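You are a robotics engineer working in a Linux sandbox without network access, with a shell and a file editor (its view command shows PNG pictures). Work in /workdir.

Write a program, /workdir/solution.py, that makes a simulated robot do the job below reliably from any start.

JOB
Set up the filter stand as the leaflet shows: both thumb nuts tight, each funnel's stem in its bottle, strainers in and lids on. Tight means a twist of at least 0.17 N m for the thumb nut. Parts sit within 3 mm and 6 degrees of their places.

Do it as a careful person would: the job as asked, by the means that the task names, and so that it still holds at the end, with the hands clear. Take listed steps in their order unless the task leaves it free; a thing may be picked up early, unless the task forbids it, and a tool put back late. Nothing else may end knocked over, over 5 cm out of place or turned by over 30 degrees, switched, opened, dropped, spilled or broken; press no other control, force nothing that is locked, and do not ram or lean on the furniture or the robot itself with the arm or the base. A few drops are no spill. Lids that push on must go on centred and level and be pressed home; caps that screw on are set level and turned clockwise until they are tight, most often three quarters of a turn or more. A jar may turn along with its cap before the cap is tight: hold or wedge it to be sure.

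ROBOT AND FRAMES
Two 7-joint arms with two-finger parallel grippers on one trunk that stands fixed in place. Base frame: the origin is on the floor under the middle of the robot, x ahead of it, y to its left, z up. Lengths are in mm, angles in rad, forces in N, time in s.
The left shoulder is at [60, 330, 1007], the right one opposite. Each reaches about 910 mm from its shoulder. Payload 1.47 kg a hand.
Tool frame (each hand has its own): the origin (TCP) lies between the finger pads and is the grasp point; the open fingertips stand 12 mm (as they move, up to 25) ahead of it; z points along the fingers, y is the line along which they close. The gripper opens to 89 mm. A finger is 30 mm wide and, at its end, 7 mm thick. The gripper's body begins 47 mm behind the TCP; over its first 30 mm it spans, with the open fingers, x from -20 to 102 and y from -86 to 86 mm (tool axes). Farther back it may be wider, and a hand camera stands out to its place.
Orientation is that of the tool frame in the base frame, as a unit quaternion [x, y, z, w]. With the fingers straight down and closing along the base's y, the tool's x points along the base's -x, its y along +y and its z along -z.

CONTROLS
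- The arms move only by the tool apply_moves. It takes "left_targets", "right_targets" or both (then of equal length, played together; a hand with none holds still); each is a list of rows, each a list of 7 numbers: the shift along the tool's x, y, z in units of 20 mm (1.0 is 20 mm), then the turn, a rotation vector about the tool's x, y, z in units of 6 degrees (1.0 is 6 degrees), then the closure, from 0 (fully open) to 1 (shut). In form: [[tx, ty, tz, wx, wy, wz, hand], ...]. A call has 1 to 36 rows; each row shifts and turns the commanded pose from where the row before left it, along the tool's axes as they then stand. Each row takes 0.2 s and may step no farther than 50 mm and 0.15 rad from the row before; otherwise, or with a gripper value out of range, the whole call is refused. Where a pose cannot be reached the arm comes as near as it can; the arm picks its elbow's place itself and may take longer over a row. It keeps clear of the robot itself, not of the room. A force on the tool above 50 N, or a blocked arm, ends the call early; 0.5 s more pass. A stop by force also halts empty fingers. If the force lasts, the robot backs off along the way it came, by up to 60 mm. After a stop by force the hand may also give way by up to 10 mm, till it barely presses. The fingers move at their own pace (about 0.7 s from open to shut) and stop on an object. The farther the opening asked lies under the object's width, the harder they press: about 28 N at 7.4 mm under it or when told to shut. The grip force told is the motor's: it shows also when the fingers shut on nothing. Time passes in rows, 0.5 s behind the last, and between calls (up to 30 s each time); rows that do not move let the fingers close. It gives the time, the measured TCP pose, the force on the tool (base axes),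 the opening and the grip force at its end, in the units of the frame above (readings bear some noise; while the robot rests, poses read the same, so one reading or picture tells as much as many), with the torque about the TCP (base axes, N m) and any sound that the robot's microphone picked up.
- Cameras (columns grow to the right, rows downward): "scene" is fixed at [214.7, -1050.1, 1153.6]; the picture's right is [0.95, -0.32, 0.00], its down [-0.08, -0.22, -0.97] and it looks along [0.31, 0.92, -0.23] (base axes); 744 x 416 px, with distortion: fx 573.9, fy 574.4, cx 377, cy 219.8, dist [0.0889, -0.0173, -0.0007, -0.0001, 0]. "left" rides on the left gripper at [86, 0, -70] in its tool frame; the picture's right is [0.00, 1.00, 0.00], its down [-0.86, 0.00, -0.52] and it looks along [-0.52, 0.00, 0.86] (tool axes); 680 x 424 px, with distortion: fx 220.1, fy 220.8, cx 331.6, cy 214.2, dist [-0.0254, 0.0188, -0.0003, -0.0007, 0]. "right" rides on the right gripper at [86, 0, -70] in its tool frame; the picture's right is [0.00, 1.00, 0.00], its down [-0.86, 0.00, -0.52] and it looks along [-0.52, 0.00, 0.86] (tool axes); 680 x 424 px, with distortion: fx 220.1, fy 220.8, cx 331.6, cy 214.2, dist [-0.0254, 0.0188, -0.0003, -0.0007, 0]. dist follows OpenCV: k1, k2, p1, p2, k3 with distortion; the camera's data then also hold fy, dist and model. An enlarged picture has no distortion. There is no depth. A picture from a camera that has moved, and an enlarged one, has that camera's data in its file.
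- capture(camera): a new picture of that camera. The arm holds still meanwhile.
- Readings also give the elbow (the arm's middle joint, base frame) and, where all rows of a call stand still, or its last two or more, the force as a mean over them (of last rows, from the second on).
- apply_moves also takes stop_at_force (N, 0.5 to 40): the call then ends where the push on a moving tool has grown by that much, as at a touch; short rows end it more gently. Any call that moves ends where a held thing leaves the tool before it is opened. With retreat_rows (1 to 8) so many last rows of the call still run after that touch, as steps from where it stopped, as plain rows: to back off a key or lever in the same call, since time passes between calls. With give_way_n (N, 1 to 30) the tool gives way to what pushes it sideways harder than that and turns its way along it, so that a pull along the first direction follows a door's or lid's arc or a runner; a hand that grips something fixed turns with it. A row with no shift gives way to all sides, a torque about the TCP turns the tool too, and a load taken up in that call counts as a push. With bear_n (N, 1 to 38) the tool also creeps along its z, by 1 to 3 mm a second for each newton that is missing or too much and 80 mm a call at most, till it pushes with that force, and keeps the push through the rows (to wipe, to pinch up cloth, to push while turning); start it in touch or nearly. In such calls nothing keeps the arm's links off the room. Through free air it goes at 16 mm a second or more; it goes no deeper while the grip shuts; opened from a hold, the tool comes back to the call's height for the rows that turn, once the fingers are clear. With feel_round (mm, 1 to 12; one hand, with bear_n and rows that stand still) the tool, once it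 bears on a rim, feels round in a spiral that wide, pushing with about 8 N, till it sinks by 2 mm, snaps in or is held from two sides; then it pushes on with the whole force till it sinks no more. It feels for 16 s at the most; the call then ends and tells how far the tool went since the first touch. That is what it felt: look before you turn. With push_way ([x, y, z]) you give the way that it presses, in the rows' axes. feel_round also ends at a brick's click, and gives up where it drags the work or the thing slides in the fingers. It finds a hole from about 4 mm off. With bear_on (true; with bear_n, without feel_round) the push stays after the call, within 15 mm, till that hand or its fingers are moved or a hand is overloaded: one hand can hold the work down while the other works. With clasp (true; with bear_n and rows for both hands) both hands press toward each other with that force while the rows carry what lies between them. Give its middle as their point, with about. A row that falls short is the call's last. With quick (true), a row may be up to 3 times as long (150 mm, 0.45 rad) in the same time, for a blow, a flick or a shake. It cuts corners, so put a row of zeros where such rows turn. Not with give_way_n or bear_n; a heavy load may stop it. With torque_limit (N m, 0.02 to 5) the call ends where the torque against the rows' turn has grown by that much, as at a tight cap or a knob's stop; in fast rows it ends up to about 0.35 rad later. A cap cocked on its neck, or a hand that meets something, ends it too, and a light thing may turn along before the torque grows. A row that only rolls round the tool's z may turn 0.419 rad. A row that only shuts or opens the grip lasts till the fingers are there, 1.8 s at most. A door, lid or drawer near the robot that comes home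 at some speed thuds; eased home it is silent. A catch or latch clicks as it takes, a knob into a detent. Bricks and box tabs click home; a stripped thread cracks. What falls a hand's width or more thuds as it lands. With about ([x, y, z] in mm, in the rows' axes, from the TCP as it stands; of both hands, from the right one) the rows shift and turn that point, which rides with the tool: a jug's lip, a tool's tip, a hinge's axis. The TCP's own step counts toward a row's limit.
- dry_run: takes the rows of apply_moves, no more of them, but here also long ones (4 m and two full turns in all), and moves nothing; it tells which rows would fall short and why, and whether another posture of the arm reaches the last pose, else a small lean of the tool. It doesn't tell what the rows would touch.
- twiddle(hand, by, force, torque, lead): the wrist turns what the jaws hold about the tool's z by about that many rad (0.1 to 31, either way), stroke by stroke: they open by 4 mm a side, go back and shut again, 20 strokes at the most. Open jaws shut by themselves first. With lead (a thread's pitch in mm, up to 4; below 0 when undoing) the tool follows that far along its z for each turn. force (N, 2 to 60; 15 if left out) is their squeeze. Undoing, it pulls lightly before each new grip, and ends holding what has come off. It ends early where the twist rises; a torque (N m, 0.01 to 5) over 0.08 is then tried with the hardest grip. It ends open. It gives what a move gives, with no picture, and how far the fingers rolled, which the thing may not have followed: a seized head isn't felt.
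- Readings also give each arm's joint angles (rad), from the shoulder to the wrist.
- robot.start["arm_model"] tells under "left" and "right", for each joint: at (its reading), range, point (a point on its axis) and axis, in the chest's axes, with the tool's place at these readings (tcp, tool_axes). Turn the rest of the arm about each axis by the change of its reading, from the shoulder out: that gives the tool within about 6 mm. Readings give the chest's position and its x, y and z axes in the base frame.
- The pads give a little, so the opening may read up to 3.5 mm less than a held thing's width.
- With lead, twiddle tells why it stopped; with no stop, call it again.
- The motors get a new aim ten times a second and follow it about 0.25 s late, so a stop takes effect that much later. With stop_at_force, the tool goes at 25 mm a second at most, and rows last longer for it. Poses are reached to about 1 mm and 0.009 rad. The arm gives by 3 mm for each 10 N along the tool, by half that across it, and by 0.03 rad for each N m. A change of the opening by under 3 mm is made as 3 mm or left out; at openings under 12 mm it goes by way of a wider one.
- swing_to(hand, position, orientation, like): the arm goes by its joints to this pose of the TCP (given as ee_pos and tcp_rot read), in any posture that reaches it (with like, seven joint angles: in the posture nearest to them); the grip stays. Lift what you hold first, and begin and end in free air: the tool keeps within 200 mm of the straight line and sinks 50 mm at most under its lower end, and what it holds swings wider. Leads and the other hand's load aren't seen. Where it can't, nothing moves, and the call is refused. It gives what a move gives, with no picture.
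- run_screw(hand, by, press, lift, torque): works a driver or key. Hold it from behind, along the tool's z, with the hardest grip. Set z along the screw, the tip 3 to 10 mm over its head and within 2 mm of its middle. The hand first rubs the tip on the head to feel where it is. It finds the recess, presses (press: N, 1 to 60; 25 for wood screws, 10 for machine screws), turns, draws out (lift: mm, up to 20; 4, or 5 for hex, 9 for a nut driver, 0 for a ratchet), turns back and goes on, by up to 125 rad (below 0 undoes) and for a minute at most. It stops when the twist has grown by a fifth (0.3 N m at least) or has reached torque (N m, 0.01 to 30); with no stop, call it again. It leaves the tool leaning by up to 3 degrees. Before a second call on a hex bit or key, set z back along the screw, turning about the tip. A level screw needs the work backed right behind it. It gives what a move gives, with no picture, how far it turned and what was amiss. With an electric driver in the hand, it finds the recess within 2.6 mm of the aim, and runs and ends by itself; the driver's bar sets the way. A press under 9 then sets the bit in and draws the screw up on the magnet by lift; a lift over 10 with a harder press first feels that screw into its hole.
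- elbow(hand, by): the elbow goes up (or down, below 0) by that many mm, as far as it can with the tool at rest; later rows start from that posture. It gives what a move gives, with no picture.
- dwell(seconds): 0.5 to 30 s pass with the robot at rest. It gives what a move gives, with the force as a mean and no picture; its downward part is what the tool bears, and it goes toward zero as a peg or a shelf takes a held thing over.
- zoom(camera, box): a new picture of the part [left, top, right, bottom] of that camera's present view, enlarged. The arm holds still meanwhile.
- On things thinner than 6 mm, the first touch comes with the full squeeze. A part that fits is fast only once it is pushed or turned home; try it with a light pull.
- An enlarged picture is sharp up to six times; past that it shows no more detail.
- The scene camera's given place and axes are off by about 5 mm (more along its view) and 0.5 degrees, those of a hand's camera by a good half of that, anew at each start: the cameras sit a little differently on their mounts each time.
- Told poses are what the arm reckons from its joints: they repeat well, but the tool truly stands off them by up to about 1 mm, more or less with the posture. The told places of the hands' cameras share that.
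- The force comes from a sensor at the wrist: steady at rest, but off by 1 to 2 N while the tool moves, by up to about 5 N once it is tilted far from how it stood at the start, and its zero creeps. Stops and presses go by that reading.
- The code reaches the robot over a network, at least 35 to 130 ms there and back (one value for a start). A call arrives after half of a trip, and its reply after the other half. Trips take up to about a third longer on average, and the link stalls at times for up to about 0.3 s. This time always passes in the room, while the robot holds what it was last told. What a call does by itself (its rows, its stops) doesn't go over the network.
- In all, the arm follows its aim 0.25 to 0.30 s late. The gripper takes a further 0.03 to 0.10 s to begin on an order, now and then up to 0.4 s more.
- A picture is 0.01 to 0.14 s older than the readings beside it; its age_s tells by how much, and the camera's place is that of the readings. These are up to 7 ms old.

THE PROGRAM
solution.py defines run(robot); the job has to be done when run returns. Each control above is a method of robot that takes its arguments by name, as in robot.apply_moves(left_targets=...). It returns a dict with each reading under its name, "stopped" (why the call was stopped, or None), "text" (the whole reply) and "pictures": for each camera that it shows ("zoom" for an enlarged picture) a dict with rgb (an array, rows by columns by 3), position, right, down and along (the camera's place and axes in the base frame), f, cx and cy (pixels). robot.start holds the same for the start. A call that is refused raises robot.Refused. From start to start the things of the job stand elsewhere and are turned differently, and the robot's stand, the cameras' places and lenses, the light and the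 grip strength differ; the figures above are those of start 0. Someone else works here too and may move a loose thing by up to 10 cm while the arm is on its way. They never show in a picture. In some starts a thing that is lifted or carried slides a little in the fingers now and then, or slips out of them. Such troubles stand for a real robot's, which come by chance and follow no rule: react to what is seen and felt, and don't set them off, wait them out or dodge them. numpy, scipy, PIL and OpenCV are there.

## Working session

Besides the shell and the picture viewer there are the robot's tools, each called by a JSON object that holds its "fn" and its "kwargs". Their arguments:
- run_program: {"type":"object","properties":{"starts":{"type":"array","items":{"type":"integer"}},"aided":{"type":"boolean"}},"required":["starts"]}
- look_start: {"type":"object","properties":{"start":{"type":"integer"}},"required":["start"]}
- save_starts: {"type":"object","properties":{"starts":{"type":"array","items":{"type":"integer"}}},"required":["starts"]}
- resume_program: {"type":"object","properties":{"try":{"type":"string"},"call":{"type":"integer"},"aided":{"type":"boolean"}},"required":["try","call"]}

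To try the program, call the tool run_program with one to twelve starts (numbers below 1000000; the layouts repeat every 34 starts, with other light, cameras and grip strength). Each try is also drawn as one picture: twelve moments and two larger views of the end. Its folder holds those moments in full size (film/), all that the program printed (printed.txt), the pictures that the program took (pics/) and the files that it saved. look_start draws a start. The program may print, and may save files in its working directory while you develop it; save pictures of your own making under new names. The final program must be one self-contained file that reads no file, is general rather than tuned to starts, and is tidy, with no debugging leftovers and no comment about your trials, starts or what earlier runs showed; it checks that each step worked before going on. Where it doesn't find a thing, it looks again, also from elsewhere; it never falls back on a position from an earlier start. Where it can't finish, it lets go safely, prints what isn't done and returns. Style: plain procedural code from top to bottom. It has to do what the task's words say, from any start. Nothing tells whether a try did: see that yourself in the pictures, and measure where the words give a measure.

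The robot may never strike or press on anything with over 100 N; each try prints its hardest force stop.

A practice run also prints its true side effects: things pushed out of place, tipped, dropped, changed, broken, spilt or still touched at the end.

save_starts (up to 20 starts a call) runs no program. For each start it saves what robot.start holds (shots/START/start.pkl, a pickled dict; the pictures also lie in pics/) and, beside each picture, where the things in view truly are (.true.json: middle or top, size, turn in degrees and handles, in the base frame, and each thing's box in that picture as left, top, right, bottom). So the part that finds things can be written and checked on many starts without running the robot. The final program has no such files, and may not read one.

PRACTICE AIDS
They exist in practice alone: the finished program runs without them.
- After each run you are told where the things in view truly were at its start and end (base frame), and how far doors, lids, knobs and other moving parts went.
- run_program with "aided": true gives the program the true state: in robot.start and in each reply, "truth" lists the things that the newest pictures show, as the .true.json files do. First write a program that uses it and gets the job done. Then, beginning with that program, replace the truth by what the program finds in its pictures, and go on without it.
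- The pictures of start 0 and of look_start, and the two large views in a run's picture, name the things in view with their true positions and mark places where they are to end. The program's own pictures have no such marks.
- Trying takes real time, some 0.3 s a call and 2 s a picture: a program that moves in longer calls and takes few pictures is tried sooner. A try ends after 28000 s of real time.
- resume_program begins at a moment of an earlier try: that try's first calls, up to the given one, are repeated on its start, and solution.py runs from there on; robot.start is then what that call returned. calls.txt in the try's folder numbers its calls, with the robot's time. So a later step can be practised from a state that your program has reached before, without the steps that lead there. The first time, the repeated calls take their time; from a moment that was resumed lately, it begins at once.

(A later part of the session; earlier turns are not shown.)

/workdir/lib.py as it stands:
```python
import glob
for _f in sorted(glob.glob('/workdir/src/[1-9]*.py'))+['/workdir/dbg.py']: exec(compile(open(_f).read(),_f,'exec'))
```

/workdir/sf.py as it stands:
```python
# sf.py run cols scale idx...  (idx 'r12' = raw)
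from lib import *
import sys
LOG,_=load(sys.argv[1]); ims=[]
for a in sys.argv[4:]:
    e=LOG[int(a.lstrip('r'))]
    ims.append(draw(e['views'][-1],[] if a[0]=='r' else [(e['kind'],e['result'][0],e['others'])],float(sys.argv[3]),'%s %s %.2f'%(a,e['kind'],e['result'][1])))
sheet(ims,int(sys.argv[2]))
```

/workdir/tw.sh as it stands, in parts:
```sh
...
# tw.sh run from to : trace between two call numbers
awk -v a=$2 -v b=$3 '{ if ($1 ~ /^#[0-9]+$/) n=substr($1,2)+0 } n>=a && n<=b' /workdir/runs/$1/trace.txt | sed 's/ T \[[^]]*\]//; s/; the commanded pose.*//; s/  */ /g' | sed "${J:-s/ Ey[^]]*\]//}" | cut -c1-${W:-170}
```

```bash
cd /workdir; grep -n "=====\|!!\|offcentre\|depth" runs/064_start214/trace.txt | sed -n '/funnel/,$p' | cut -c1-150; grep -n "match\|!!" runs/064_start212/trace.txt | cut -c1-150; sed -n '/^ grip/,/match/p' runs/064_start212/trace.txt | head -24 | cut -c1-180
```

```text
297:===== funnel -1 @213 real 236 cpu 30 rss 315
331: depth [0.48 0.05 0.48]
342: offcentre funnel [-1.72  0.86  0.  ] 1.9
363: depth [ 0.65 -0.87  2.53]
374: offcentre funnel [-2.24 -0.25  0.  ] 2.3
396: depth [-0.11 -0.58  2.41]
407: offcentre funnel [1.12 0.08 0.  ] 1.1
408:===== funnel 1 @287 real 322 cpu 43 rss 315
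436: depth [ 1.98 -0.36  2.78]
445: offcentre funnel [-3.22 -0.15  0.  ] 3.2
466: depth [1.4  0.19 2.48]
476: offcentre funnel [-0.74 -0.05  0.  ] 0.7
477:===== strainer -1 @331 real 379 cpu 51 rss 315
504: depth [ 1.25 -0.5   2.57]
513: offcentre strainer [-2.13  0.85  0.  ] 2.3
550: depth [ 1.7  -0.84  2.84]
560: offcentre strainer [-1.26  0.57  0.  ] 1.4
561:===== strainer 1 @382 real 449 cpu 62 rss 315
584: depth [ 2.12 -0.28  2.36]
595: offcentre strainer [ 1.5  -0.49  0.  ] 1.6
608:!! With a strainer: the strainer is out of the fingers.
618:!! found strainer [583. 199. 906.] lean 0
656: depth [ 0.98 -0.33  2.59]
667: offcentre strainer [-0.59  0.09  0.  ] 0.6
668:===== lid -1 @450 real 537 cpu 75 rss 315
694: depth [ 1.52 -0.59  2.  ]
703: offcentre lid [-1.36  0.41  0.  ] 1.4
704:===== lid 1 @472 real 565 cpu 80 rss 315
733: depth [ 1.17 -0.93  2.36]
744: offcentre lid [0.67 0.45 0.  ] 0.8
745:!! The filter stand is set up.
82:  match32 @71 strainer [613. 151.] s 0.31 (array([614., 151., 844.]), 180) 3s
83:  match33 @71 strainer [614. 151.] s 0.34 (array([614., 151., 845.]), 178) 3s
84:!! found strainer [614. 151. 845.] lean 178
388:  match148 @269 strainer [614. 151.] s 0.34 (array([615., 151., 845.]), 178) 4s
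389:  match149 @269 strainer [615. 151.] s 0.34 (array([615., 151., 845.]), 178) 4s
390:!! found strainer [615. 151. 845.] lean 178
398:!! With a strainer: the strainer is not where it was seen.
406:  match152 @282 strainer [615. 151.] s 0.34 (array([615., 151., 845.]), 177) 8s
407:  match153 @282 strainer [615. 151.] s 0.33 (array([615., 151., 845.]), 176) 3s
408:!! found strainer [615. 151. 845.] lean 177
420:!! With a strainer: the strainer is not where it was seen.
435:  match156 @306 strainer [615. 151.] s 0.34 (array([614., 151., 844.]), 178) 4s
436:  match157 @306 strainer [614. 151.] s 0.34 (array([614., 152., 844.]), 178) 3s
437:!! found strainer [614. 151. 844.] lean 178
476:  match162 @342 strainer [480. 360.] s 0.11 (array([514., 379., 757.]), 58) 3s
477:  match163 @342 strainer [514. 379.] s 0.37 (array([546., 380., 757.]), 58) 2s
478:!! found strainer [546. 380. 757.] lean 58
689:!! The filter stand is set up.
 grip left w 54 tilt 24 along 0 head -30 -22 from [759.17  27.27 740.  ] r[0. 0. 0.] rest None 1.3s
   #42 53s travel r 2 [420.9, -329.6, 1060.0] F [-1.1, 0.4, 0.2] T [-0.06, -0.14, -0.02] w 88.8 0.0 Ey -375 J [ 0.2 -0.8 -0.2  2.6 -0.2  0.9  0.2] 
   #43 54s swing r 0 [419.9, -470.0, 1100.4] F [0.2, -0.2, 0.0] T [0.03, 0.04, 0.0] w 88.8 0.1 Ey -317 J [-0.4 -0.3 -0.   2.  -0.   1.5 -0.4] 
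   #44 55s travel r 2 [420.1, -469.6, 1099.2] F [-0.4, -0.2, 0.2] T [0.02, -0.05, 0.0] w 88.8 0.1 Ey -317 J [-0.4 -0.3 -0.   2.  -0.   1.5 -0.4] 
   #45 57s travel l 2 [479.2, 298.9, 1400.1] F [0.1, -0.8, -0.2] T [0.05, -0.02, 0.12] w 69.9 0.0 Ey 208 J [-0.6 -0.8  0.4  2.   0.7  0.7 -0.4] 
   #46 59s swing l 0 [698.8, 279.4, 1240.4] F [0.1, -0.2, -0.5] T [-0.01, -0.03, 0.02] w 69.9 0.1 Ey 331 J [-0.1  0.   0.   1.6  0.7  0.7 -0.4] 
   #47 61s swing l 0 [756.6, 29.0, 883.3] F [-0.4, -0.1, -1.0] T [-0.01, -0.09, 0.03] w 69.9 0.1 Ey 176 J [ 0.7  0.9 -0.5  1.2  0.7  0.8 -0.5] 
   #48 63s travel l 4 [758.0, 28.3, 842.2] F [0.0, -0.1, -0.4] T [0.0, -0.01, 0.01] w 69.9 0.1 Ey 174 J [ 0.7  1.  -0.5  1.2  0.7  0.7 -0.5] 
  fit28 @49 seen_loose strainer [759.15  27.02 740.  ] r[0. 0. 0.] d [-0.  -0.2  0. ] s 0.66 w 0.53
  fit29 @49 seen_loose strainer [759.04  27.2  739.78] r[ 0.22  0.11 -0.  ] d [-0.1 -0.1 -0.2] s 0.67 w 0.54
   #50 64s take l 2 [757.2, 27.8, 822.2] F [-0.3, 0.1, -0.3] T [-0.01, -0.06, 0.02] w 69.9 0.1 Ey 172 J [ 0.7  1.  -0.5  1.2  0.7  0.7 -0.5] 
   #51 66s take l 4 [757.5, 27.1, 808.3] F [0.1, 0.0, -0.2] T [0.0, 0.02, 0.0] w 69.9 0.0 Ey 170 J [ 0.7  1.  -0.5  1.2  0.7  0.6 -0.5] 
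  fit30 @52 seen_loose strainer [759.38  26.98 740.  ] r[0. 0. 0.] d [ 0.2 -0.   0. ] s 0.62 w 0.50
  fit31 @52 seen_loose strainer [759.41  27.09 740.08] r[ 0.18 -0.02 -0.  ] d [0.3 0.1 0.1] s 0.63 w 0.50
   #53 67s settle l 2 [757.6, 27.1, 808.5] F [0.1, -0.1, -0.3] T [0.01, 0.01, 0.02] w 69.9 0.1 Ey 170 J [ 0.7  1.  -0.5  1.2  0.7  0.6 -0.5] 
   #54 68s settle l 2 [758.4, 27.8, 808.4] F [0.1, -0.2, -0.2] T [0.01, 0.01, 0.02] w 69.9 0.0 Ey 170 J [ 0.7  1.  -0.5  1.2  0.7  0.6 -0.5] 
   #55 69s settle l 2 [757.8, 28.1, 808.1] F [0.2, -0.1, -0.2] T [0.01, 0.02, 0.0] w 69.9 0.2 Ey 171 J [ 0.7  1.  -0.5  1.2  0.7  0.6 -0.5] 
   #56 71s set_opening l 4 [757.5, 28.0, 808.1] F [0.1, -0.2, -0.1] T [0.02, 0.0, 0.01] w 53.2 27.7 Ey 171 J [ 0.7  1.  -0.5  1.2  0.7  0.6 -0.5] 
   #57 72s lift l 3 [757.5, 28.2, 825.9] F [0.0, -0.1, -0.6] T [0.0, -0.01, 0.01] w 53.2 27.7 Ey 172 J [ 0.7  1.  -0.5  1.2  0.7  0.7 -0.5] 
   #58 74s travel l 6 [757.7, 28.1, 928.6] F [0.3, 0.0, -0.5] T [0.0, 0.04, 0.0] w 53.2 27.7 Ey 183 J [ 0.7  0.9 -0.6  1.1  0.6  0.9 -0.4] 
   #59 75s swing l 0 [707.4, 122.7, 936.1] F [0.3, 0.0, -0.6] T [-0.01, 0.04, 0.0] w 53.2 27.4 Ey 238 J [ 0.6  0.5 -0.4  1.6  0.4  0.7 -0.3] 
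   #60 76s swing l 0 [610.4, 152.0, 939.7] F [0.2, 0.0, -0.7] T [-0.01, 0.01, 0.01] w 53.2 27.5 Ey 296 J [ 0.5  0.1 -0.2  2.1  0.1  0.5 -0.2] 
   #61 77s travel l 2 [611.3, 152.7, 938.6] F [0.0, 0.0, -0.5] T [-0.01, -0.01, 0.01] w 53.2 27.3 Ey 295 J [ 0.5  0.2 -0.2  2.1  0.1  0.5 -0.2] 
   #62 84s set_down l 33 [612.2, 152.1, 846.1] F [0.0, 0.1, 0.1] T [-0.03, -0.01, 0.0] w 53.2 26.7 Ey 276 J [ 0.4  0.3 -0.1  2.2  0.2  0.2 -0.2] ["stopped in row 32 (left hand): th
```

```bash
cd /workdir && python3 sf.py 064_start212 2 1 r32 33; sed -n '/===== funnel -1/,/===== funnel 1/p' runs/064_start214/trace.txt | sed -n 18,75p | sed 's/ T \[[^]]*\]//; s/; the commanded pose.*//; s/  */ /g; s/Ey.*J \[[^]]*\]//' | cut -c1-170
```

```text
 #227 317s lift l 3 [555.6, 62.7, 852.0] F [0.1, -0.7, -0.1] w 52.4 22.9  
 #228 320s travel l 6 [554.7, 61.9, 951.9] F [0.2, -0.6, 0.3] w 52.4 22.5  
 #229 321s swing l 0 [598.8, 21.8, 982.7] F [-0.2, -0.7, 0.6] w 52.4 23.1  
 #230 323s swing l 0 [631.2, 66.5, 1005.9] F [0.2, -0.7, 0.2] w 52.4 23.4  
 #231 324s swing l 0 [653.2, 197.4, 1022.0] F [0.0, -0.8, -0.2] w 52.4 23.2  
 #232 325s travel l 2 [651.7, 194.5, 1022.9] F [0.3, -0.2, 0.6] w 52.4 22.8  
 fit114 @233 look_in_hand funnel [650.23 193.38 930.77] r[ 0.63 -0.2 65.12] d [-1.2 -0.7 -0.2] s 0.62 w 0.48
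 fit115 @233 look_in_hand funnel [650.22 193.39 930.76] r[ 0.64 -0.21 65.12] d [-1.2 -0.7 -0.2] s 0.62 w 0.48
 fit116 @233 look_in_hand funnel [650.21 193.4 930.76] r[ 0.65 -0.21 65.11] d [-1.2 -0.7 9.8] s 0.62 w 0.48
 fit117 @233 look_in_hand funnel [650.22 193.33 930.76] r[ 0.6 -0.19 65.13] d [-1.2 -0.8 19.8] s 0.58 w 0.44
 inhand [-1.02 2.02 0.25] [ 0.85 -0.04 0. ]
 fit118 @234 look_at_seat bridge [615.91 197.69 892.5 ] r[ 0. 0. 175.53] d [-0.8 -1. 0. ] s 0.37 w 0.29
 fit119 @234 look_at_seat bridge [615.9 197.68 892.5 ] r[ 0. 0. 175.54] d [-0.8 -1. 0. ] s 0.37 w 0.29
 #235 326s settle l 2 [652.4, 196.2, 999.9] F [0.2, -0.6, 0.5] w 52.0 22.6  
 #236 328s settle l 2 [652.6, 196.2, 1000.2] F [0.0, -0.5, 0.5] w 52.0 22.9  
 #237 328s settle l 2 [653.2, 196.9, 1001.0] F [-0.3, -0.4, 0.0] w 52.0 22.5  
 #238 334s lower_in l 24 [653.6, 196.8, 929.1] F [-0.4, -0.5, 6.0] w 52.0 22.9  
 depth [0.48 0.05 0.48]
 #239 335s settle l 2 [653.4, 196.5, 929.8] F [0.1, -0.7, 0.4] w 52.0 22.2  
 #240 336s settle l 2 [652.7, 197.2, 930.0] F [-0.1, -0.8, 0.3] w 52.0 22.2  
 #241 337s settle l 2 [652.8, 197.2, 929.9] F [0.1, -0.8, 0.3] w 52.0 22.1  
 #242 338s set_opening l 3 [653.4, 196.7, 930.0] F [-0.1, -0.6, 0.3] w 63.6 0.2  
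 #243 339s let_go l 3 [652.7, 197.2, 947.4] F [0.1, -0.5, 0.4] w 63.6 0.1  
 #244 340s look_back l 2 [653.3, 196.4, 967.2] F [0.2, -0.4, 0.0] w 63.6 0.1  
 fit120 @245 look_at_bridge bridge [615.19 197.99 892.5 ] r[ 0. 0. 175.56] d [-0.7 0.3 0. ] s 0.22 w 0.19
 fit121 @245 look_at_bridge bridge [615.19 197.99 892.5 ] r[ 0. 0. 175.56] d [-0.7 0.3 0. ] s 0.22 w 0.19
 fit122 @246 look_back funnel [649.61 195.21 836.5 ] r[ 0. 0. 65.12] d [-2.2 0.3 0. ] s 0.35 w 0.27
 fit123 @246 look_back funnel [651.73 195.28 838.93] r[-0.14 0.18 65.12] d [-0.1 0.4 2.4] s 0.62 w 0.47
 offcentre funnel [-1.72 0.86 0. ] 1.9
 grip left w 54 tilt 8 along 0 head -5 -5 from [649.97 195.45 836.5 ] r[-0.14 0.18 65.12] rest None 2.7s
 #247 344s travel l 2 [649.4, 195.8, 967.4] F [0.2, -0.5, 0.3] w 70.4 0.0  
 fit124 @248 seen_loose funnel [650.79 194.6 836.5 ] r[-0.14 0.18 65.12] d [ 0.8 -0.8 0. ] s 0.36 w 0.26
 fit125 @248 seen_loose funnel [652.19 194.99 838.91] r[-0.27 0. 65.12] d [ 2.2 -0.5 2.4] s 0.63 w 0.48
 #249 346s take l 2 [651.5, 196.0, 951.7] F [0.0, -0.8, 0.3] w 70.4 0.1  
 #250 347s take l 5 [651.4, 195.2, 932.3] F [-0.2, -0.7, 0.4] w 70.4 0.1  
 fit126 @251 seen_loose funnel [652.22 195.3 838.91] r[-0.27 0. 65.12] d [0. 0.3 0. ] s 0.60 w 0.45
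 fit127 @251 seen_loose funnel [652.11 195.45 839.02] r[-0.09 0.06 65.12] d [-0.1 0.5 0.1] s 0.61 w 0.46
 #252 349s set_opening l 4 [651.4, 195.3, 932.6] F [-0.2, -0.4, 0.7] w 52.0 19.9  
 #253 351s lift l 4 [651.1, 195.0, 961.3] F [0.1, -0.6, 0.2] w 52.0 20.5  
 #254 352s travel l 4 [641.6, 195.8, 1024.2] F [0.1, -0.7, 0.2] w 52.0 20.7  
 fit128 @255 look_in_hand funnel [642.44 193.76 930.53] r[-0.14 -0.14 65.71] d [ 0. -1.8 0. ] s 0.58 w 0.45
 fit129 @255 look_in_hand funnel [642.44 193.77 930.53] r[-0.13 -0.14 65.74] d [ 0. -1.7 0. ] s 0.58 w 0.45
 fit130 @255 look_in_hand funnel [642.43 193.76 930.52] r[-0.13 -0.14 65.74] d [ 0. -1.8 10. ] s 0.58 w 0.45
 fit131 @255 look_in_hand funnel [642.42 193.75 930.52] r[-0.14 -0.13 65.74] d [ 0. -1.8 20. ] s 0.58 w 0.45
 inhand [0.13 1.9 0. ] [0.11 0.04 0. ]
 fit132 @256 look_at_seat bridge [616.58 197.64 892.5 ] r[ 0. 0. 175.47] d [ 0.7 -0. 0. ] s 0.44 w 0.35
 fit133 @256 look_at_seat bridge [616.58 197.65 892.5 ] r[ 0. 0. 175.46] d [ 0.7 -0. 0. ] s 0.44 w 0.35
 #257 354s settle l 2 [652.2, 197.0, 1002.4] F [0.4, -0.5, 0.1] w 52.0 20.6  
 #258 360s lower_in l 24 [652.3, 196.1, 932.7] F [0.0, -0.4, 1.4] w 52.0 20.2  ["stopped in row 24 (left hand): the force on the tool changed by as much as was asked
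 depth [ 0.65 -0.87 2.53]
 #259 360s settle l 2 [651.8, 197.8, 933.3] F [-0.4, -0.6, 0.5] w 52.0 19.8  
 #260 361s settle l 2 [652.3, 196.3, 933.6] F [0.0, -0.5, 0.2] w 52.0 20.6  
 #261 362s settle l 2 [652.3, 196.4, 933.7] F [0.3, -0.8, 0.1] w 52.0 20.8  
 #262 364s set_opening l 3 [651.4, 196.8, 933.6] F [0.3, -0.6, 0.4] w 62.4 0.1  
 #263 365s let_go l 3 [652.3, 197.6, 950.8] F [0.2, -0.7, 0.1] w 62.4 0.1  
 #264 366s look_back l 2 [651.5, 197.4, 970.8] F [0.3, -0.6, 0.3] w 62.4 0.1  
 fit134 @265 look_at_bridge bridge [617.38 197.62 892.5 ] r[ 0. 0. 175.53] d [ 0.8 -0. 0. ] s 0.34 w 0.28
 fit135 @265 look_at_bridge bridge [617.38 197.62 892.5 ] r[ 0. 0. 175.53] d [ 0.8 -0. 0. ] s 0.34 w 0.28
```

View /workdir/v/a.png

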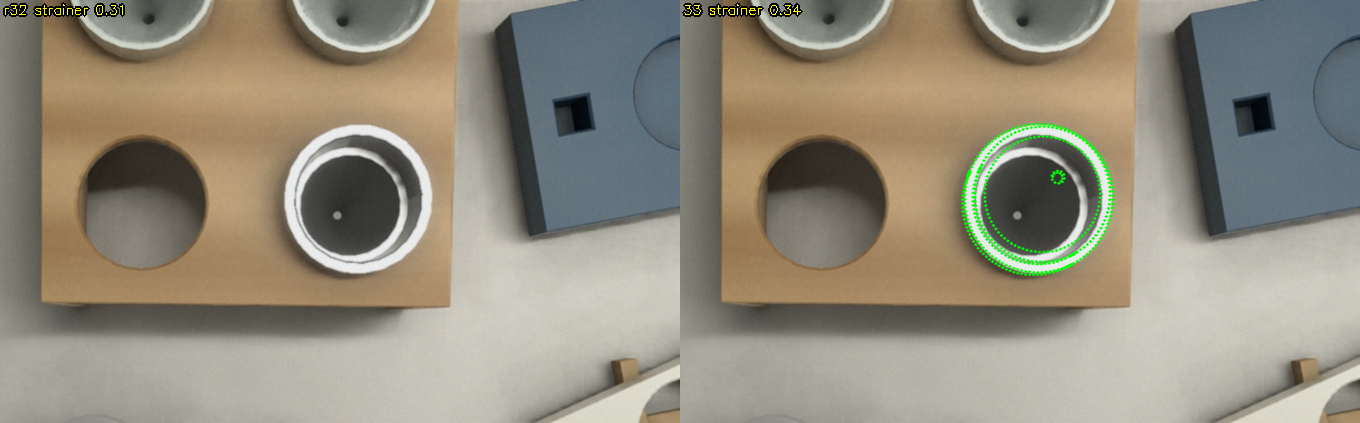

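```bash
cd /workdir; wc -l src/*; cat src/70_survey.py
```

```text
   23 src/10_head.py
  189 src/20_shapes.py
  159 src/30_fit.py
  236 src/40_arm.py
  416 src/50_plan.py
   64 src/60_look.py
  186 src/65_find.py
  235 src/70_survey.py
  446 src/80_job.py
   35 src/90_run.py
 1989 total

# ---------------------------------------------------------------- looking over the table

LOOKOUTS = (("left", 420, 100), ("left", 630, 120), ("left", 630, 320), ("left", 420, 320),
            ("right", 420, -130), ("right", 630, -90), ("right", 630, -310), ("right", 420, -330))
COUNTS = {"base": 1, "rack": 1, "bridge": 1, "lid": 2, "bottle": 2, "strainer": 2, "funnel": 2, "nut": 2, "post": 2}

# The leans (degrees) at which a part may come to rest on its own; a post may lean against anything.
LEANS = {"base": (), "bridge": (), "bottle": (0, 90), "post": range(0, 110, 10), "nut": (0, 90), "lid": (0, 138.5),
         "funnel": (0, 70.5, 180), "strainer": (0, 58, 69, 180)}


def go_over(hand, x, y):
    spot = np.array([x, y, 1060.0])
    state.closure[hand] = 0.0
    travel(hand, tool_pose(spot, 0.5 * bearing(hand, spot), 28 * DEG))


def look_down(hand, x, y, again=False):
    """Two pictures of the table under a lookout; looking again, from a little aside."""
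    go_over(hand, x + 50 * again, y - 40 * again)
    if hand not in state.calibrated and calibrate(hand):
        state.calibrated.add(hand)
    return [zoom(hand, (170, top, 510, top + 212)) for top in (10, 110)]


def without(view, items):
    """The picture with these things and the leaflet blotted out."""
    tint, mask = tint_of(view).copy(), np.ones(view.rgb.shape[:2], np.uint8)
    for item in (*items, state.leaflet):
        points = carry(item.pose, part_points(item.kind))
        pixels, depth = project(view, points[points[:, 2] > TABLE - 5])
        if (depth > 30).any():
            hull = cv2.convexHull(pixels[depth > 30].astype(np.int32))
            cv2.polylines(cv2.fillPoly(mask, [hull], 0), [hull], True, 0, 7)
    tint[..., 3] *= mask
    return SimpleNamespace(**{**vars(view), "tint": tint})


def without_edges(view, items):
    """The picture with the straight edges of these things taken out."""
    mask = np.ones(view.rgb.shape[:2], np.float32)
    for item in items:
        box = SHAPES[item.kind][0]
        corners = np.array(list(itertools.product((-box.a[0], box.a[0]), (-box.b[0], box.b[0]), box.z)))
        pixels, depth = project(view, carry(item.pose, corners))
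        for ends in map(list, itertools.combinations(range(8), 2)):
            if np.count_nonzero(np.subtract(*corners[ends])) == 1 and depth[ends].min() > 30:
                cv2.line(mask, *pixels[ends].astype(int).tolist(), 0, int(4 * view.fx / depth[ends].mean()) + 2)
    return SimpleNamespace(**{**vars(view), "mask": mask})


def survey():
    """Finds the stand's parts and what holds them, and maps the rest of the table."""
    views = []
    for again in (False, True):
        for lookout in LOOKOUTS:
            views += look_down(*lookout, again)
        for view in views:
            view.pose = view.told @ state.correction[view.hand]
        things = []
        for kind in COUNTS:
            nuts = [item for item in things if item.kind == "nut"]
            things += find_posts(nuts, views) if kind == "post" else find(kind, views, COUNTS[kind], things)
        missing = [kind for kind in COUNTS for _ in range(COUNTS[kind] - sum(item.kind == kind for item in things))]
        if not missing and len(state.calibrated) == 2:
            break
    colour, edges = from_above(views, TABLE)
    areas, _ = ndimage.label((abs(edges) < 0.3) & (colour != 0).any(axis=2) & (colour.min(axis=2) > -0.6))
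    state.bare = areas == np.bincount(areas[areas > 0]).argmax()
    state.front, state.wall, state.leaflet = find_borders(state.bare)
    views = [without(view, things) for view in views]
    state.old_edges = np.max([abs(from_above([view], TABLE + 10)[1]) for view in views], axis=0)
    wood = likeness("rack", from_above(views, TABLE + 10)[0]) > 0.35
    state.bridge_rest = ndimage.binary_dilation(ndimage.binary_opening(wood), iterations=3).astype(np.uint8)
    state.things, state.surveyed = things, True
    for kind in missing:
        if kind != "rack":
            state.things.append(thing(kind, upright(500, 0, 0)))
            if not search_for(state.things[-1]):
                raise Trouble("a part is missing")


def new_spots(kind, views, known, old_edges):
    """The x and y of places where the pictures show edges that were not there before, the likeliest first."""
    colour, edges = from_above([without(view, known) for view in views], TABLE + 10)
    new = cv2.GaussianBlur(np.maximum(abs(edges) - cv2.dilate(old_edges, np.ones((5, 5))), 0), (0, 0), 15 / CELL)
    if kind in COLOURS:
        new *= 0.4 + cv2.GaussianBlur(likeness(kind, colour), (0, 0), 10 / CELL)
    cells = np.argwhere((new == ndimage.maximum_filter(new, 31)) & (new > 0.01))
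    return [CORNER + CELL * cell[::-1] for cell in sorted(cells, key=lambda cell: -new[tuple(cell)])]


def edge_map(view, known, blur):
    """A picture's edges outside the known parts, each as the cosine and sine of twice its slope's direction."""
    du, dv, grain = slopes_of(view)
    doubled = ((du + 1j * dv) ** 2).sum(axis=2)
    straight = [item for item in known if item.kind in ("base", "rack", "block", "post")]
    others = [item for item in known if item.kind in ENTRY and item.kind != "post"]
    doubled *= without_edges(view, straight).mask * without(view, others).tint[..., 3] / (abs(doubled) + 4 * grain ** 2)
    return cv2.GaussianBlur(np.dstack([doubled.real, doubled.imag]).astype(np.float32), (0, 0), blur)


def sweep(kind, spot, ground, leans, views, known):
    """For each lean, the poses near a spot that lay a part's outline best on edges."""
    reach = max(30 + height_of(kind) / 4, 0.6 * height_of(kind))
    steps = np.arange(-reach, reach, 3)
    shifts = np.stack(np.meshgrid(steps, steps, 0), axis=-1).reshape(-1, 3)
    maps = [edge_map(view, known, 1.3 * view.fx / norm(view.pose[:3, 3] - (*spot, ground))) for view in views]
    for lean in leans:
        options = []
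        for yaw in np.arange(0, 360, 6 if kind == "post" else 12 if lean % 180 else 360) * DEG:
            pose, scores = resting(kind, *spot, ground, lean * DEG, yaw), 0
            for view, edges in zip(views, maps):
                points, ways = outline(kind, carry(inverse(pose), view.pose[:3, 3]), 4.0)
                pixels, ahead = (project(view, carry(pose, points + t * ways))[0] for t in (0, 0.1))
                across = -np.exp(2j * np.angle((ahead - pixels) @ (1, 1j)))
                lens = pinhole(view)
                rays = (carry(lens @ pose, points).T[:, None].astype(np.float32)
                        + (lens[:, :3] @ shifts.T)[..., None].astype(np.float32))
                found = cv2.remap(edges, rays[0] / rays[2], rays[1] / rays[2], cv2.INTER_NEAREST)
                wanted = across.astype(np.complex64).view(np.float32)
                scores = scores + found.reshape(len(shifts), -1) @ wanted / len(points)
            options.append((scores.max(), shifted(pose, shifts[scores.argmax()])))
        yield from (pose for _, pose in sorted(options, key=first)[-3:])


def loose_freedoms(kind, pose):
    """How a part that is not held may be off from where it was seen: first as it usually is, then at the worst."""
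    if kind == "base":
        return [free(6, 6, yaw=3)]
    if kind == "bridge":
        return [free(4, 4, 2, 3, 2, 1.5, pose), free(10, 10, 4, 10, 3, 8, pose)]
    if kind == "post" and lean_of(pose) > 15 * DEG:
        level_edge = upright(0, 0, 0, np.arctan2(pose[1, 2], pose[0, 2]))
        return [free(5, 5, yaw=5), free(9, 9, 4, 0, 9, 8, level_edge)]
    yaw = 8 if 25 * DEG < lean_of(pose) < 155 * DEG else 2 * (kind == "post")
    return [free(5, 5, yaw=yaw), np.vstack([free(9, 9, 4), free(roll=9, pitch=9, yaw=4 * (kind == "post"), axes=pose)])]


def in_its_colour(kind, pose, views, known):
    """Whether the pictures show a part's colour where it would lie at this pose."""
    points = 0.8 * carry(pose, part_points(kind)) + 0.2 * middle_of(kind, pose)
    colours = np.vstack([sample(tint_of(view), project(view, points[None])[0])[0, in_sight(view, points, known), :3]
                         for view in views])
    return kind not in COLOURS or (len(colours) > 0 and likeness(kind, np.median(colours, axis=0)) > 0.03)


def has_room(kind, pose, known):
    """Whether a part can be at this pose: on bare table or among the job's things, and not inside anything.

    A rim that is level with the rack's top is one of the rack's own holes.
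    """
    points, top = carry(pose, part_points(kind)), carry(pose, [(0, 0, height_of(kind))])
    bare = on_plan(state.bare.astype(np.uint8), points).mean() > 0.5
    among = any(norm((item.home - pose)[:2, 3]) < 130 for item in state.things)
    hole = lean_of(pose) < 25 * DEG and any(gap_to(rack, top) < 6 for rack in all_of("rack"))
    return ((bare or among) and not hole and points[:, 2].min() > TABLE - 10
            and gap_to(state.leaflet, points) > -14 and not on_twin(kind, pose, known))


def best_fit(kind, trials, views, known):
    """The score and the pose of the best fit at which a part can be, of those from each (pose, freedom)."""
    matches = [(0.0, None)]
    for pose, freedom in trials:
        pose, _, score = fit(kind, pose, views, freedom, known, middle_of(kind, pose))
        if has_room(kind, pose, known) and in_its_colour(kind, pose, views, known):
            matches.append((score, pose))
    return max(matches, key=first)


def best_match(kind, spot, guesses, views, known):
    """The score and the pose of what fits the pictures best: a guess, or a part that has come to rest near a spot.

    It may lie on the table, on a box or, where nothing else fits well, propped against a box at any lean.
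    """
    boxes = [item for item in known if item.kind in ("base", "rack", "block")]
    gaps = [gap_to(box, np.array([[*spot, TABLE]])) for box in boxes]
    rests = [(TABLE, LEANS[kind], 0.45)]
    rests += [(TABLE + height_of(box.kind), LEANS[kind], 0.45) for box, gap in zip(boxes, gaps) if gap < 10]
    if LEANS[kind] and kind != "post" and min(gaps, default=np.inf) < 45:
        rests.append((TABLE, range(20, 180, 16), 0.28))
    views = [without_edges(view, boxes) for view in views]
    match = best_fit(kind, [(pose, ways) for pose in guesses for ways in loose_freedoms(kind, pose)], views, known)
    for ground, leans, enough in rests:
        if match[0] < enough:
            trials = [(pose, loose_freedoms(kind, pose)[1 if kind == "post" else 0])
                      for pose in sweep(kind, spot, ground, leans, views, known)]
            match = max(match, best_fit(kind, trials, views, known), key=first)
    return match


def look_closely(part, spot, guesses, known):
    """Looks from two sides, for a post from three, whether a lost part lies at a spot.

    A first match may cover only some of the part, so a second one is sought round it.
    After failed grips the match has to be better.
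    """
    hand, (x, y) = "left" if spot[1] > 0 else "right", np.clip(spot - (80, 0), (420, -280), (660, 250))
    views, reach = [], np.ptp(part_points(part.kind), axis=0).max() / 2
    for lookout in [(x, y - 70), (x, y + 70)] + [(x + np.copysign(110, 540 - x), y)] * (part.kind == "post"):
        go_over(hand, *lookout)
        views.append(close_up(hand, np.array([[*spot, TABLE], [*spot, TABLE + 90]]), 45 + reach))
    near = [pose for pose in guesses if norm(middle_of(part.kind, pose)[:2] - spot) < 50]
    score, pose = best_match(part.kind, spot, near, views, known)
    if score > 0.1:
        second = best_match(part.kind, middle_of(part.kind, pose)[:2], [pose], views, known)
        score, pose = max((score, pose), second, key=first)
    found = score > {"strainer": 0.16, "post": 0.16, "nut": 0.25}.get(part.kind, 0.2) + 0.01 * len(part.failed)
    if found:
        move_to(part, pose)
    return found


def search_for(part, guesses=()):
    """Seeks a part where it was last, then where the lookouts show anything new; tells whether it was found."""
    known = [item for item in state.things if item is not part and not item.lost]
    guesses, last = [part.pose, part.stood, *guesses], middle_of(part.kind, part.pose)[:2]
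    lookouts = sorted(LOOKOUTS, key=lambda lookout: norm(lookout[1:] - last + (80, 0)))
    views, tried, spots = [], [], [last]
    for group, again in (([], False), (lookouts[:2], False), (lookouts[2:], False), (lookouts, True)):
        for lookout in group:
            views += look_down(*lookout, again)
        if views:
            found = [item.pose for item in find(part.kind, views, 1, known)] if part.kind in COLOURS else []
            fresh = [spot for spot in new_spots(part.kind, views, known, state.old_edges * (not again))
                     if all(norm(spot - other) > 25 for other in tried)]
            guesses, spots = guesses + found, [pose[:2, 3] for pose in found] + fresh
        for spot in spots[:1 + len(group)]:
            tried.append(spot)
            if look_closely(part, spot, guesses, known):
                part.lost = False
                return True
    print(f"A {part.kind} is not found.")
    return False
```

```bash
cd /workdir; cat src/65_find.py; cat t62.py
```

```text
# ---------------------------------------------------------------- finding the parts

# The plan of the table: the x and y of its corner, its cells' size, and its columns (along x) and rows.
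CORNER, CELL, CELLS = np.array([270.0, -520.0]), 1.5, (420, 770)

# Colours as (green / the table's green, red / green, blue / green).
COLOURS = {"base": (0.5, 0.8, 1.22), "rack": (0.8, 1.2, 0.76), "bridge": (1.15, 1.0, 0.98), "lid": (0.32, 2.8, 0.98),
           "bottle": (0.44, 1.42, 0.66), "funnel": (0.62, 0.95, 1.0), "strainer": (0.32, 0.96, 1.02),
           "nut": (0.38, 1.0, 1.0)}

# The heights above the table at which a part may stand, the height and radii of its ring, and where its colour is.
RINGS = {"lid": ((0,), 9.5, (27,), 18), "bottle": ((0,), 92, (10.5,), 15), "funnel": ((0, 10), 82, (27, 24.6), 9),
         "strainer": ((0, 38), 51, (27, 23.3), 9), "nut": ((26, 0), 13, (12.2,), 8),
         "bridge": ((0, 5, 10), 12, (24,), 27)}


def tint_of(view):
    """The picture's log colours against the table's, and a fourth channel that is 0 where the gripper is."""
    if view.tint is None:
        pixels = view.rgb[::6, ::6].reshape(-1, 3).astype(np.float32) + 3
        light = pixels.mean(axis=1)
        table = (np.ptp(pixels, axis=1) < 0.22 * light) & (light > np.percentile(light, 35))
        tint = np.log((view.rgb.astype(np.float32) + 3) / np.median(pixels[table] if table.any() else pixels, axis=0))
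        rows, columns = np.mgrid[4:tint.shape[0]:8, 4:tint.shape[1]:8]
        rays = np.stack([(columns - view.cx) / view.fx, (rows - view.cy) / view.fy, np.ones(rows.shape)], axis=-1)
        clear = in_sight(view, carry(view.pose, 400 * rays.reshape(-1, 3))) | (rows.ravel() < 8)
        clear = cv2.resize(clear.reshape(rows.shape).astype(np.float32), tint.shape[1::-1]) > 0.99
        view.tint = np.dstack([tint, clear]).astype(np.float32)
    return view.tint


def from_above(views, z):
    """The level at height z as the pictures show it: its mean colour, and the edges on which they agree."""
    colour, edges = np.zeros((*CELLS[::-1], 3), np.float32), np.zeros(CELLS[::-1], np.complex64)
    count = np.zeros(CELLS[::-1], np.float32)
    level = np.array([[CELL, 0, CORNER[0]], [0, CELL, CORNER[1]], [0, 0, z], [0, 0, 1]])
    for view in views:
        plan = cv2.warpPerspective(tint_of(view), pinhole(view) @ level, CELLS,
                                   flags=cv2.INTER_LINEAR | cv2.WARP_INVERSE_MAP)
        seen = cv2.erode((plan[..., 3] > 0.99).astype(np.uint8), np.ones((3, 3)))
        left, top, width, height = cv2.boundingRect(seen)
        if width and height:
            part = np.s_[top:top + height, left:left + width]
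            plan, seen = plan[part][..., :3], seen[part]
            slope = cv2.Scharr(plan, cv2.CV_32F, 1, 0) + 1j * cv2.Scharr(plan, cv2.CV_32F, 0, 1)
            doubled = (slope ** 2).sum(axis=2)
            edges[part] += seen * doubled / (abs(doubled) + 2.0)
            colour[part] += seen[..., None] * plan
            count[part] += seen
    return colour / np.maximum(count, 1)[..., None], edges / (count + 0.3)


def likeness(kind, colour):
    """From 0 to 1, how near log colours are to a part's own."""
    red, green, blue = np.moveaxis(colour, -1, 0)
    off = (np.stack([green, red - green, blue - green], axis=-1) - np.log(COLOURS[kind]).astype(np.float32))
    return np.exp(-0.5 * norm(off / np.float32((0.3, 0.3 if kind == "lid" else 0.11, 0.15))) ** 2)


def along_ring(image, radius, edges=False):
    """For each cell, the mean of a plan along a ring round it, or how well its edges follow that ring."""
    steps = np.arange(-int(radius / CELL) - 3, int(radius / CELL) + 4) * CELL
    spot = steps[None] + 1j * steps[:, None]
    ring = np.exp(-0.5 * (abs(spot) - radius) ** 2)
    ring /= ring.sum()
    if not edges:
        return cv2.filter2D(image, -1, ring)
    ring = ring * np.exp(2j * np.angle(spot))
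    return cv2.filter2D(image.real.copy(), -1, ring.real) + cv2.filter2D(image.imag.copy(), -1, ring.imag)


def ring_spots(kind, views):
    """Poses at which the pictures show a part's ring in its colour, the clearest first."""
    feet, height, radii, tinted = RINGS[kind]
    spots = []
    for foot in feet:
        colour, edges = from_above(views, TABLE + foot + height)
        score = (np.mean([along_ring(edges, radius, edges=True) for radius in radii], axis=0)
                 * np.sqrt(np.maximum(along_ring(likeness(kind, colour), tinted), 0)))
        if kind in ("funnel", "strainer"):
            score *= 1 - along_ring(likeness("rack", colour), 25.5)
        for row, column in zip(*np.nonzero((score == ndimage.maximum_filter(score, 15)) & (score > 0.08))):
            spots.append((score[row, column], upright(*(CORNER + CELL * np.array([column, row])), TABLE + foot)))
    return sorted(spots, key=lambda spot: -spot[0])


def patch_spots(kind, views):
    """Poses that the large patches of a part's colour give, the largest first."""
    colour, _ = from_above(views, TABLE + height_of(kind))
    mask = cv2.morphologyEx((likeness(kind, colour) > 0.35).astype(np.uint8), cv2.MORPH_OPEN, np.ones((5, 5)))
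    full = 4 * SHAPES[kind][0].a[0] * SHAPES[kind][0].b[0] / CELL ** 2
    spots = []
    for contour in cv2.findContours(mask, cv2.RETR_EXTERNAL, cv2.CHAIN_APPROX_SIMPLE)[0]:
        middle, (length, width), angle = cv2.minAreaRect(contour)
        if length * width > 0.45 * full:
            yaw = (angle + 90 * (length < width)) * DEG
            spots.append((min(length * width / full, 1), upright(*(CORNER + CELL * np.array(middle)), TABLE, yaw)))
    return sorted(spots, key=lambda spot: -spot[0])


def bridge_spots(views):
    """Poses that pairs of rings give which lie as far apart as the bridge's holes."""
    spots = []
    for (one, a), (other, b) in itertools.combinations(ring_spots("bridge", views)[:30], 2):
        x, y, z = (a - b)[:3, 3]
        if abs(np.hypot(x, y) - 2 * BOTTLE_X) < 5 and abs(z) < 6:
            spots.append((np.sqrt(one * other), upright(*(a + b)[:3, 3] / 2, np.arctan2(y, x))))
    return sorted(spots, key=lambda spot: -spot[0])


def best_views(kind, pose, views, count=3):
    """The pictures that show a part at this pose most nearly whole and from above."""
    points = carry(pose, part_points(kind))
    ranks = [in_sight(view, points).mean() - norm((view.pose - pose)[:2, 3]) / 2000 for view in views]
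    return [views[i] for i in np.argsort(ranks)[::-1][:count] if ranks[i] > 0.4]


def find(kind, views, count, known):
    """Up to so many parts of a kind that the pictures show apart from the known things, the surest first."""
    if kind in ("base", "rack"):
        spots, freedom = patch_spots(kind, views), free(25, 25, yaw=6)
    elif kind == "bridge":
        spots, freedom = bridge_spots(views), None
    else:
        spots, freedom = ring_spots(kind, views), free(3, 3)
    solid = [item for item in known if item.kind not in ("rack", "block")]
    for rack in (item for item in known if item.kind == "rack" and kind in ("funnel", "strainer")):
        spots = [(clearness, pose) for clearness, pose in spots
                 if (gap_to(rack, pose[None, :3, 3] * (1, 1, 0) + (TABLE + 40) * UP) < 0) == (pose[2, 3] > TABLE)]
    found, tried = [], []
    for clearness, pose in spots:
        top = carry(pose, [(0, 0, height_of(kind))])
        taken = any(gap_to(item, top * (1, 1, 0) + item.pose[2, 3] * UP + 0.9 * height_of(item.kind) * UP) < 5
                    for item in solid)
        again = any(norm((pose - other)[:3, 3]) < 8 for other in tried)
        if taken or again or len(tried) >= count + 4 or (found and clearness < 0.3 * spots[0][0]):
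            continue
        tried.append(pose)
        ways = free(4, 4, 6, 18, 5, 3, pose) if freedom is None else freedom
        pose, score, _ = fit(kind, pose, best_views(kind, pose, views), ways, solid, spacing=3.0)
        if score > SURE[kind]:
            found.append((score * np.sqrt(clearness), thing(kind, pose)))
    parts = []
    for _, part in sorted(found, key=lambda pair: -pair[0]):
        if all(norm((part.pose - other.pose)[:2, 3]) > 22 for other in parts):
            parts.append(part)
    return parts[:count]


def find_posts(nuts, views):
    """The block and its posts, which stand in a row beside the two nuts."""
    x, y, _ = (nuts[0].pose - nuts[-1].pose)[:3, 3] if nuts else (0, 0, 0)
    options = []
    for yaw in np.arctan2(y, x) + np.array([0, np.pi]) if abs(np.hypot(x, y) - 60) < 5 else ():
        block = upright(*(nuts[0].pose + nuts[1].pose)[:2, 3] / 2, TABLE, yaw) @ frame((0, 25, 0))
        for nut in nuts:
            nut.pose = upright(*nut.pose[:3, 3], yaw)
        poses = [block @ frame((side * 30, 22, 6)) for side in (-1, 1)]
        fits = [fit("post", pose, best_views("post", pose, views), free(2, 2), spacing=3.0) for pose in poses]
        posts = [thing("post", pose) for pose, score, _ in fits if score > SURE["post"]]
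        options.append((sum(score for _, score, _ in fits), [thing("block", block)] + posts))
    return max(options, key=lambda option: option[0])[1] if options else []


def find_borders(bare):
    """From the plan of the bare table: the x of its front edge, the y of the side wall, and the leaflet.

    The leaflet's foot is the long straight border behind the parts.
    """
    front, wall = (bare.mean(axis=0) > 0.2).argmax(), np.flatnonzero(bare.mean(axis=1) > 0.3)[-1]
    border = ndimage.correlate1d(bare.astype(np.float32), (1, 0, 0, 0, -1), axis=1, mode="nearest")
    border[:, :front + int(320 / CELL)] = 0
    tent, options = SHAPES["leaflet"][0], []
    for yaw in np.arange(-18, 19) * DEG:
        ends = carry(upright(50, 150, 0, yaw), np.outer((-1, 1), (0, tent.b[0] / CELL, 0)))
        line = cv2.line(np.zeros((301, 101), np.float32), *np.rint(ends[:, :2]).astype(int).tolist(), 1)
        _, score, _, cell = cv2.minMaxLoc(cv2.filter2D(border, -1, line, borderType=cv2.BORDER_CONSTANT))
        options.append((score, upright(*(CORNER + CELL * np.array(cell)), TABLE, yaw)))
    leaflet = thing("leaflet", max(options, key=first)[1] @ frame((tent.a[0], 0, 0)))
    return *(CORNER + CELL * np.array([front, wall - 3])), leaflet


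# The share of its outline that has to lie on edges for a part to count as seen.
SURE = {"base": 0.25, "rack": 0.2, "bridge": 0.22, "lid": 0.25, "bottle": 0.22, "funnel": 0.15, "strainer": 0.15,
        "nut": 0.28, "post": 0.2}
# replay logged matches: t62.py run:idx ...
exec(open('t30.py').read().split("if __name__")[0])
ims=[]
for a in sys.argv[1:]:
    run,ii=a.split(':'); LOG,_=load(run); s=int(run.split('start')[1]); setup(s%34)
    ck=pickle.load(open(glob.glob('runs/%s*/ck.pkl'%run)[0],'rb')); state.front,state.wall,state.leaflet=find_borders(ck['maps'][1])
    for i in map(int,ii.split(',')):
        e=LOG[i]; known=[thing(o.kind,o.pose) for o in e['others']]; state.things=state.things+[o for o in known if o.kind=='rack']; state.bare=ck['maps'][1]; t=time.time(); k=e['kind']
        s,p=best_match(k,e['spot'],e['guesses'],e['views'],known); s1=s
        if s>0.1: s,p=max((s,p),best_match(k,middle_of(k,p)[:2],[p],e['views'],known),key=first)
        print(run,i,k,'%.2f %.2f'%(s1,s),p is not None and (middle_of(k,p).round(),round(lean_of(p)/DEG)),'%.0fs'%(time.time()-t),flush=True)
        ims+=[draw(v,[(k,p,known)] if p is not None else [],0.6,'%s %d %.2f'%(run,i,s)) for v in e['views']]
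sheet(ims,4 if len(ims)>6 else 2)
```

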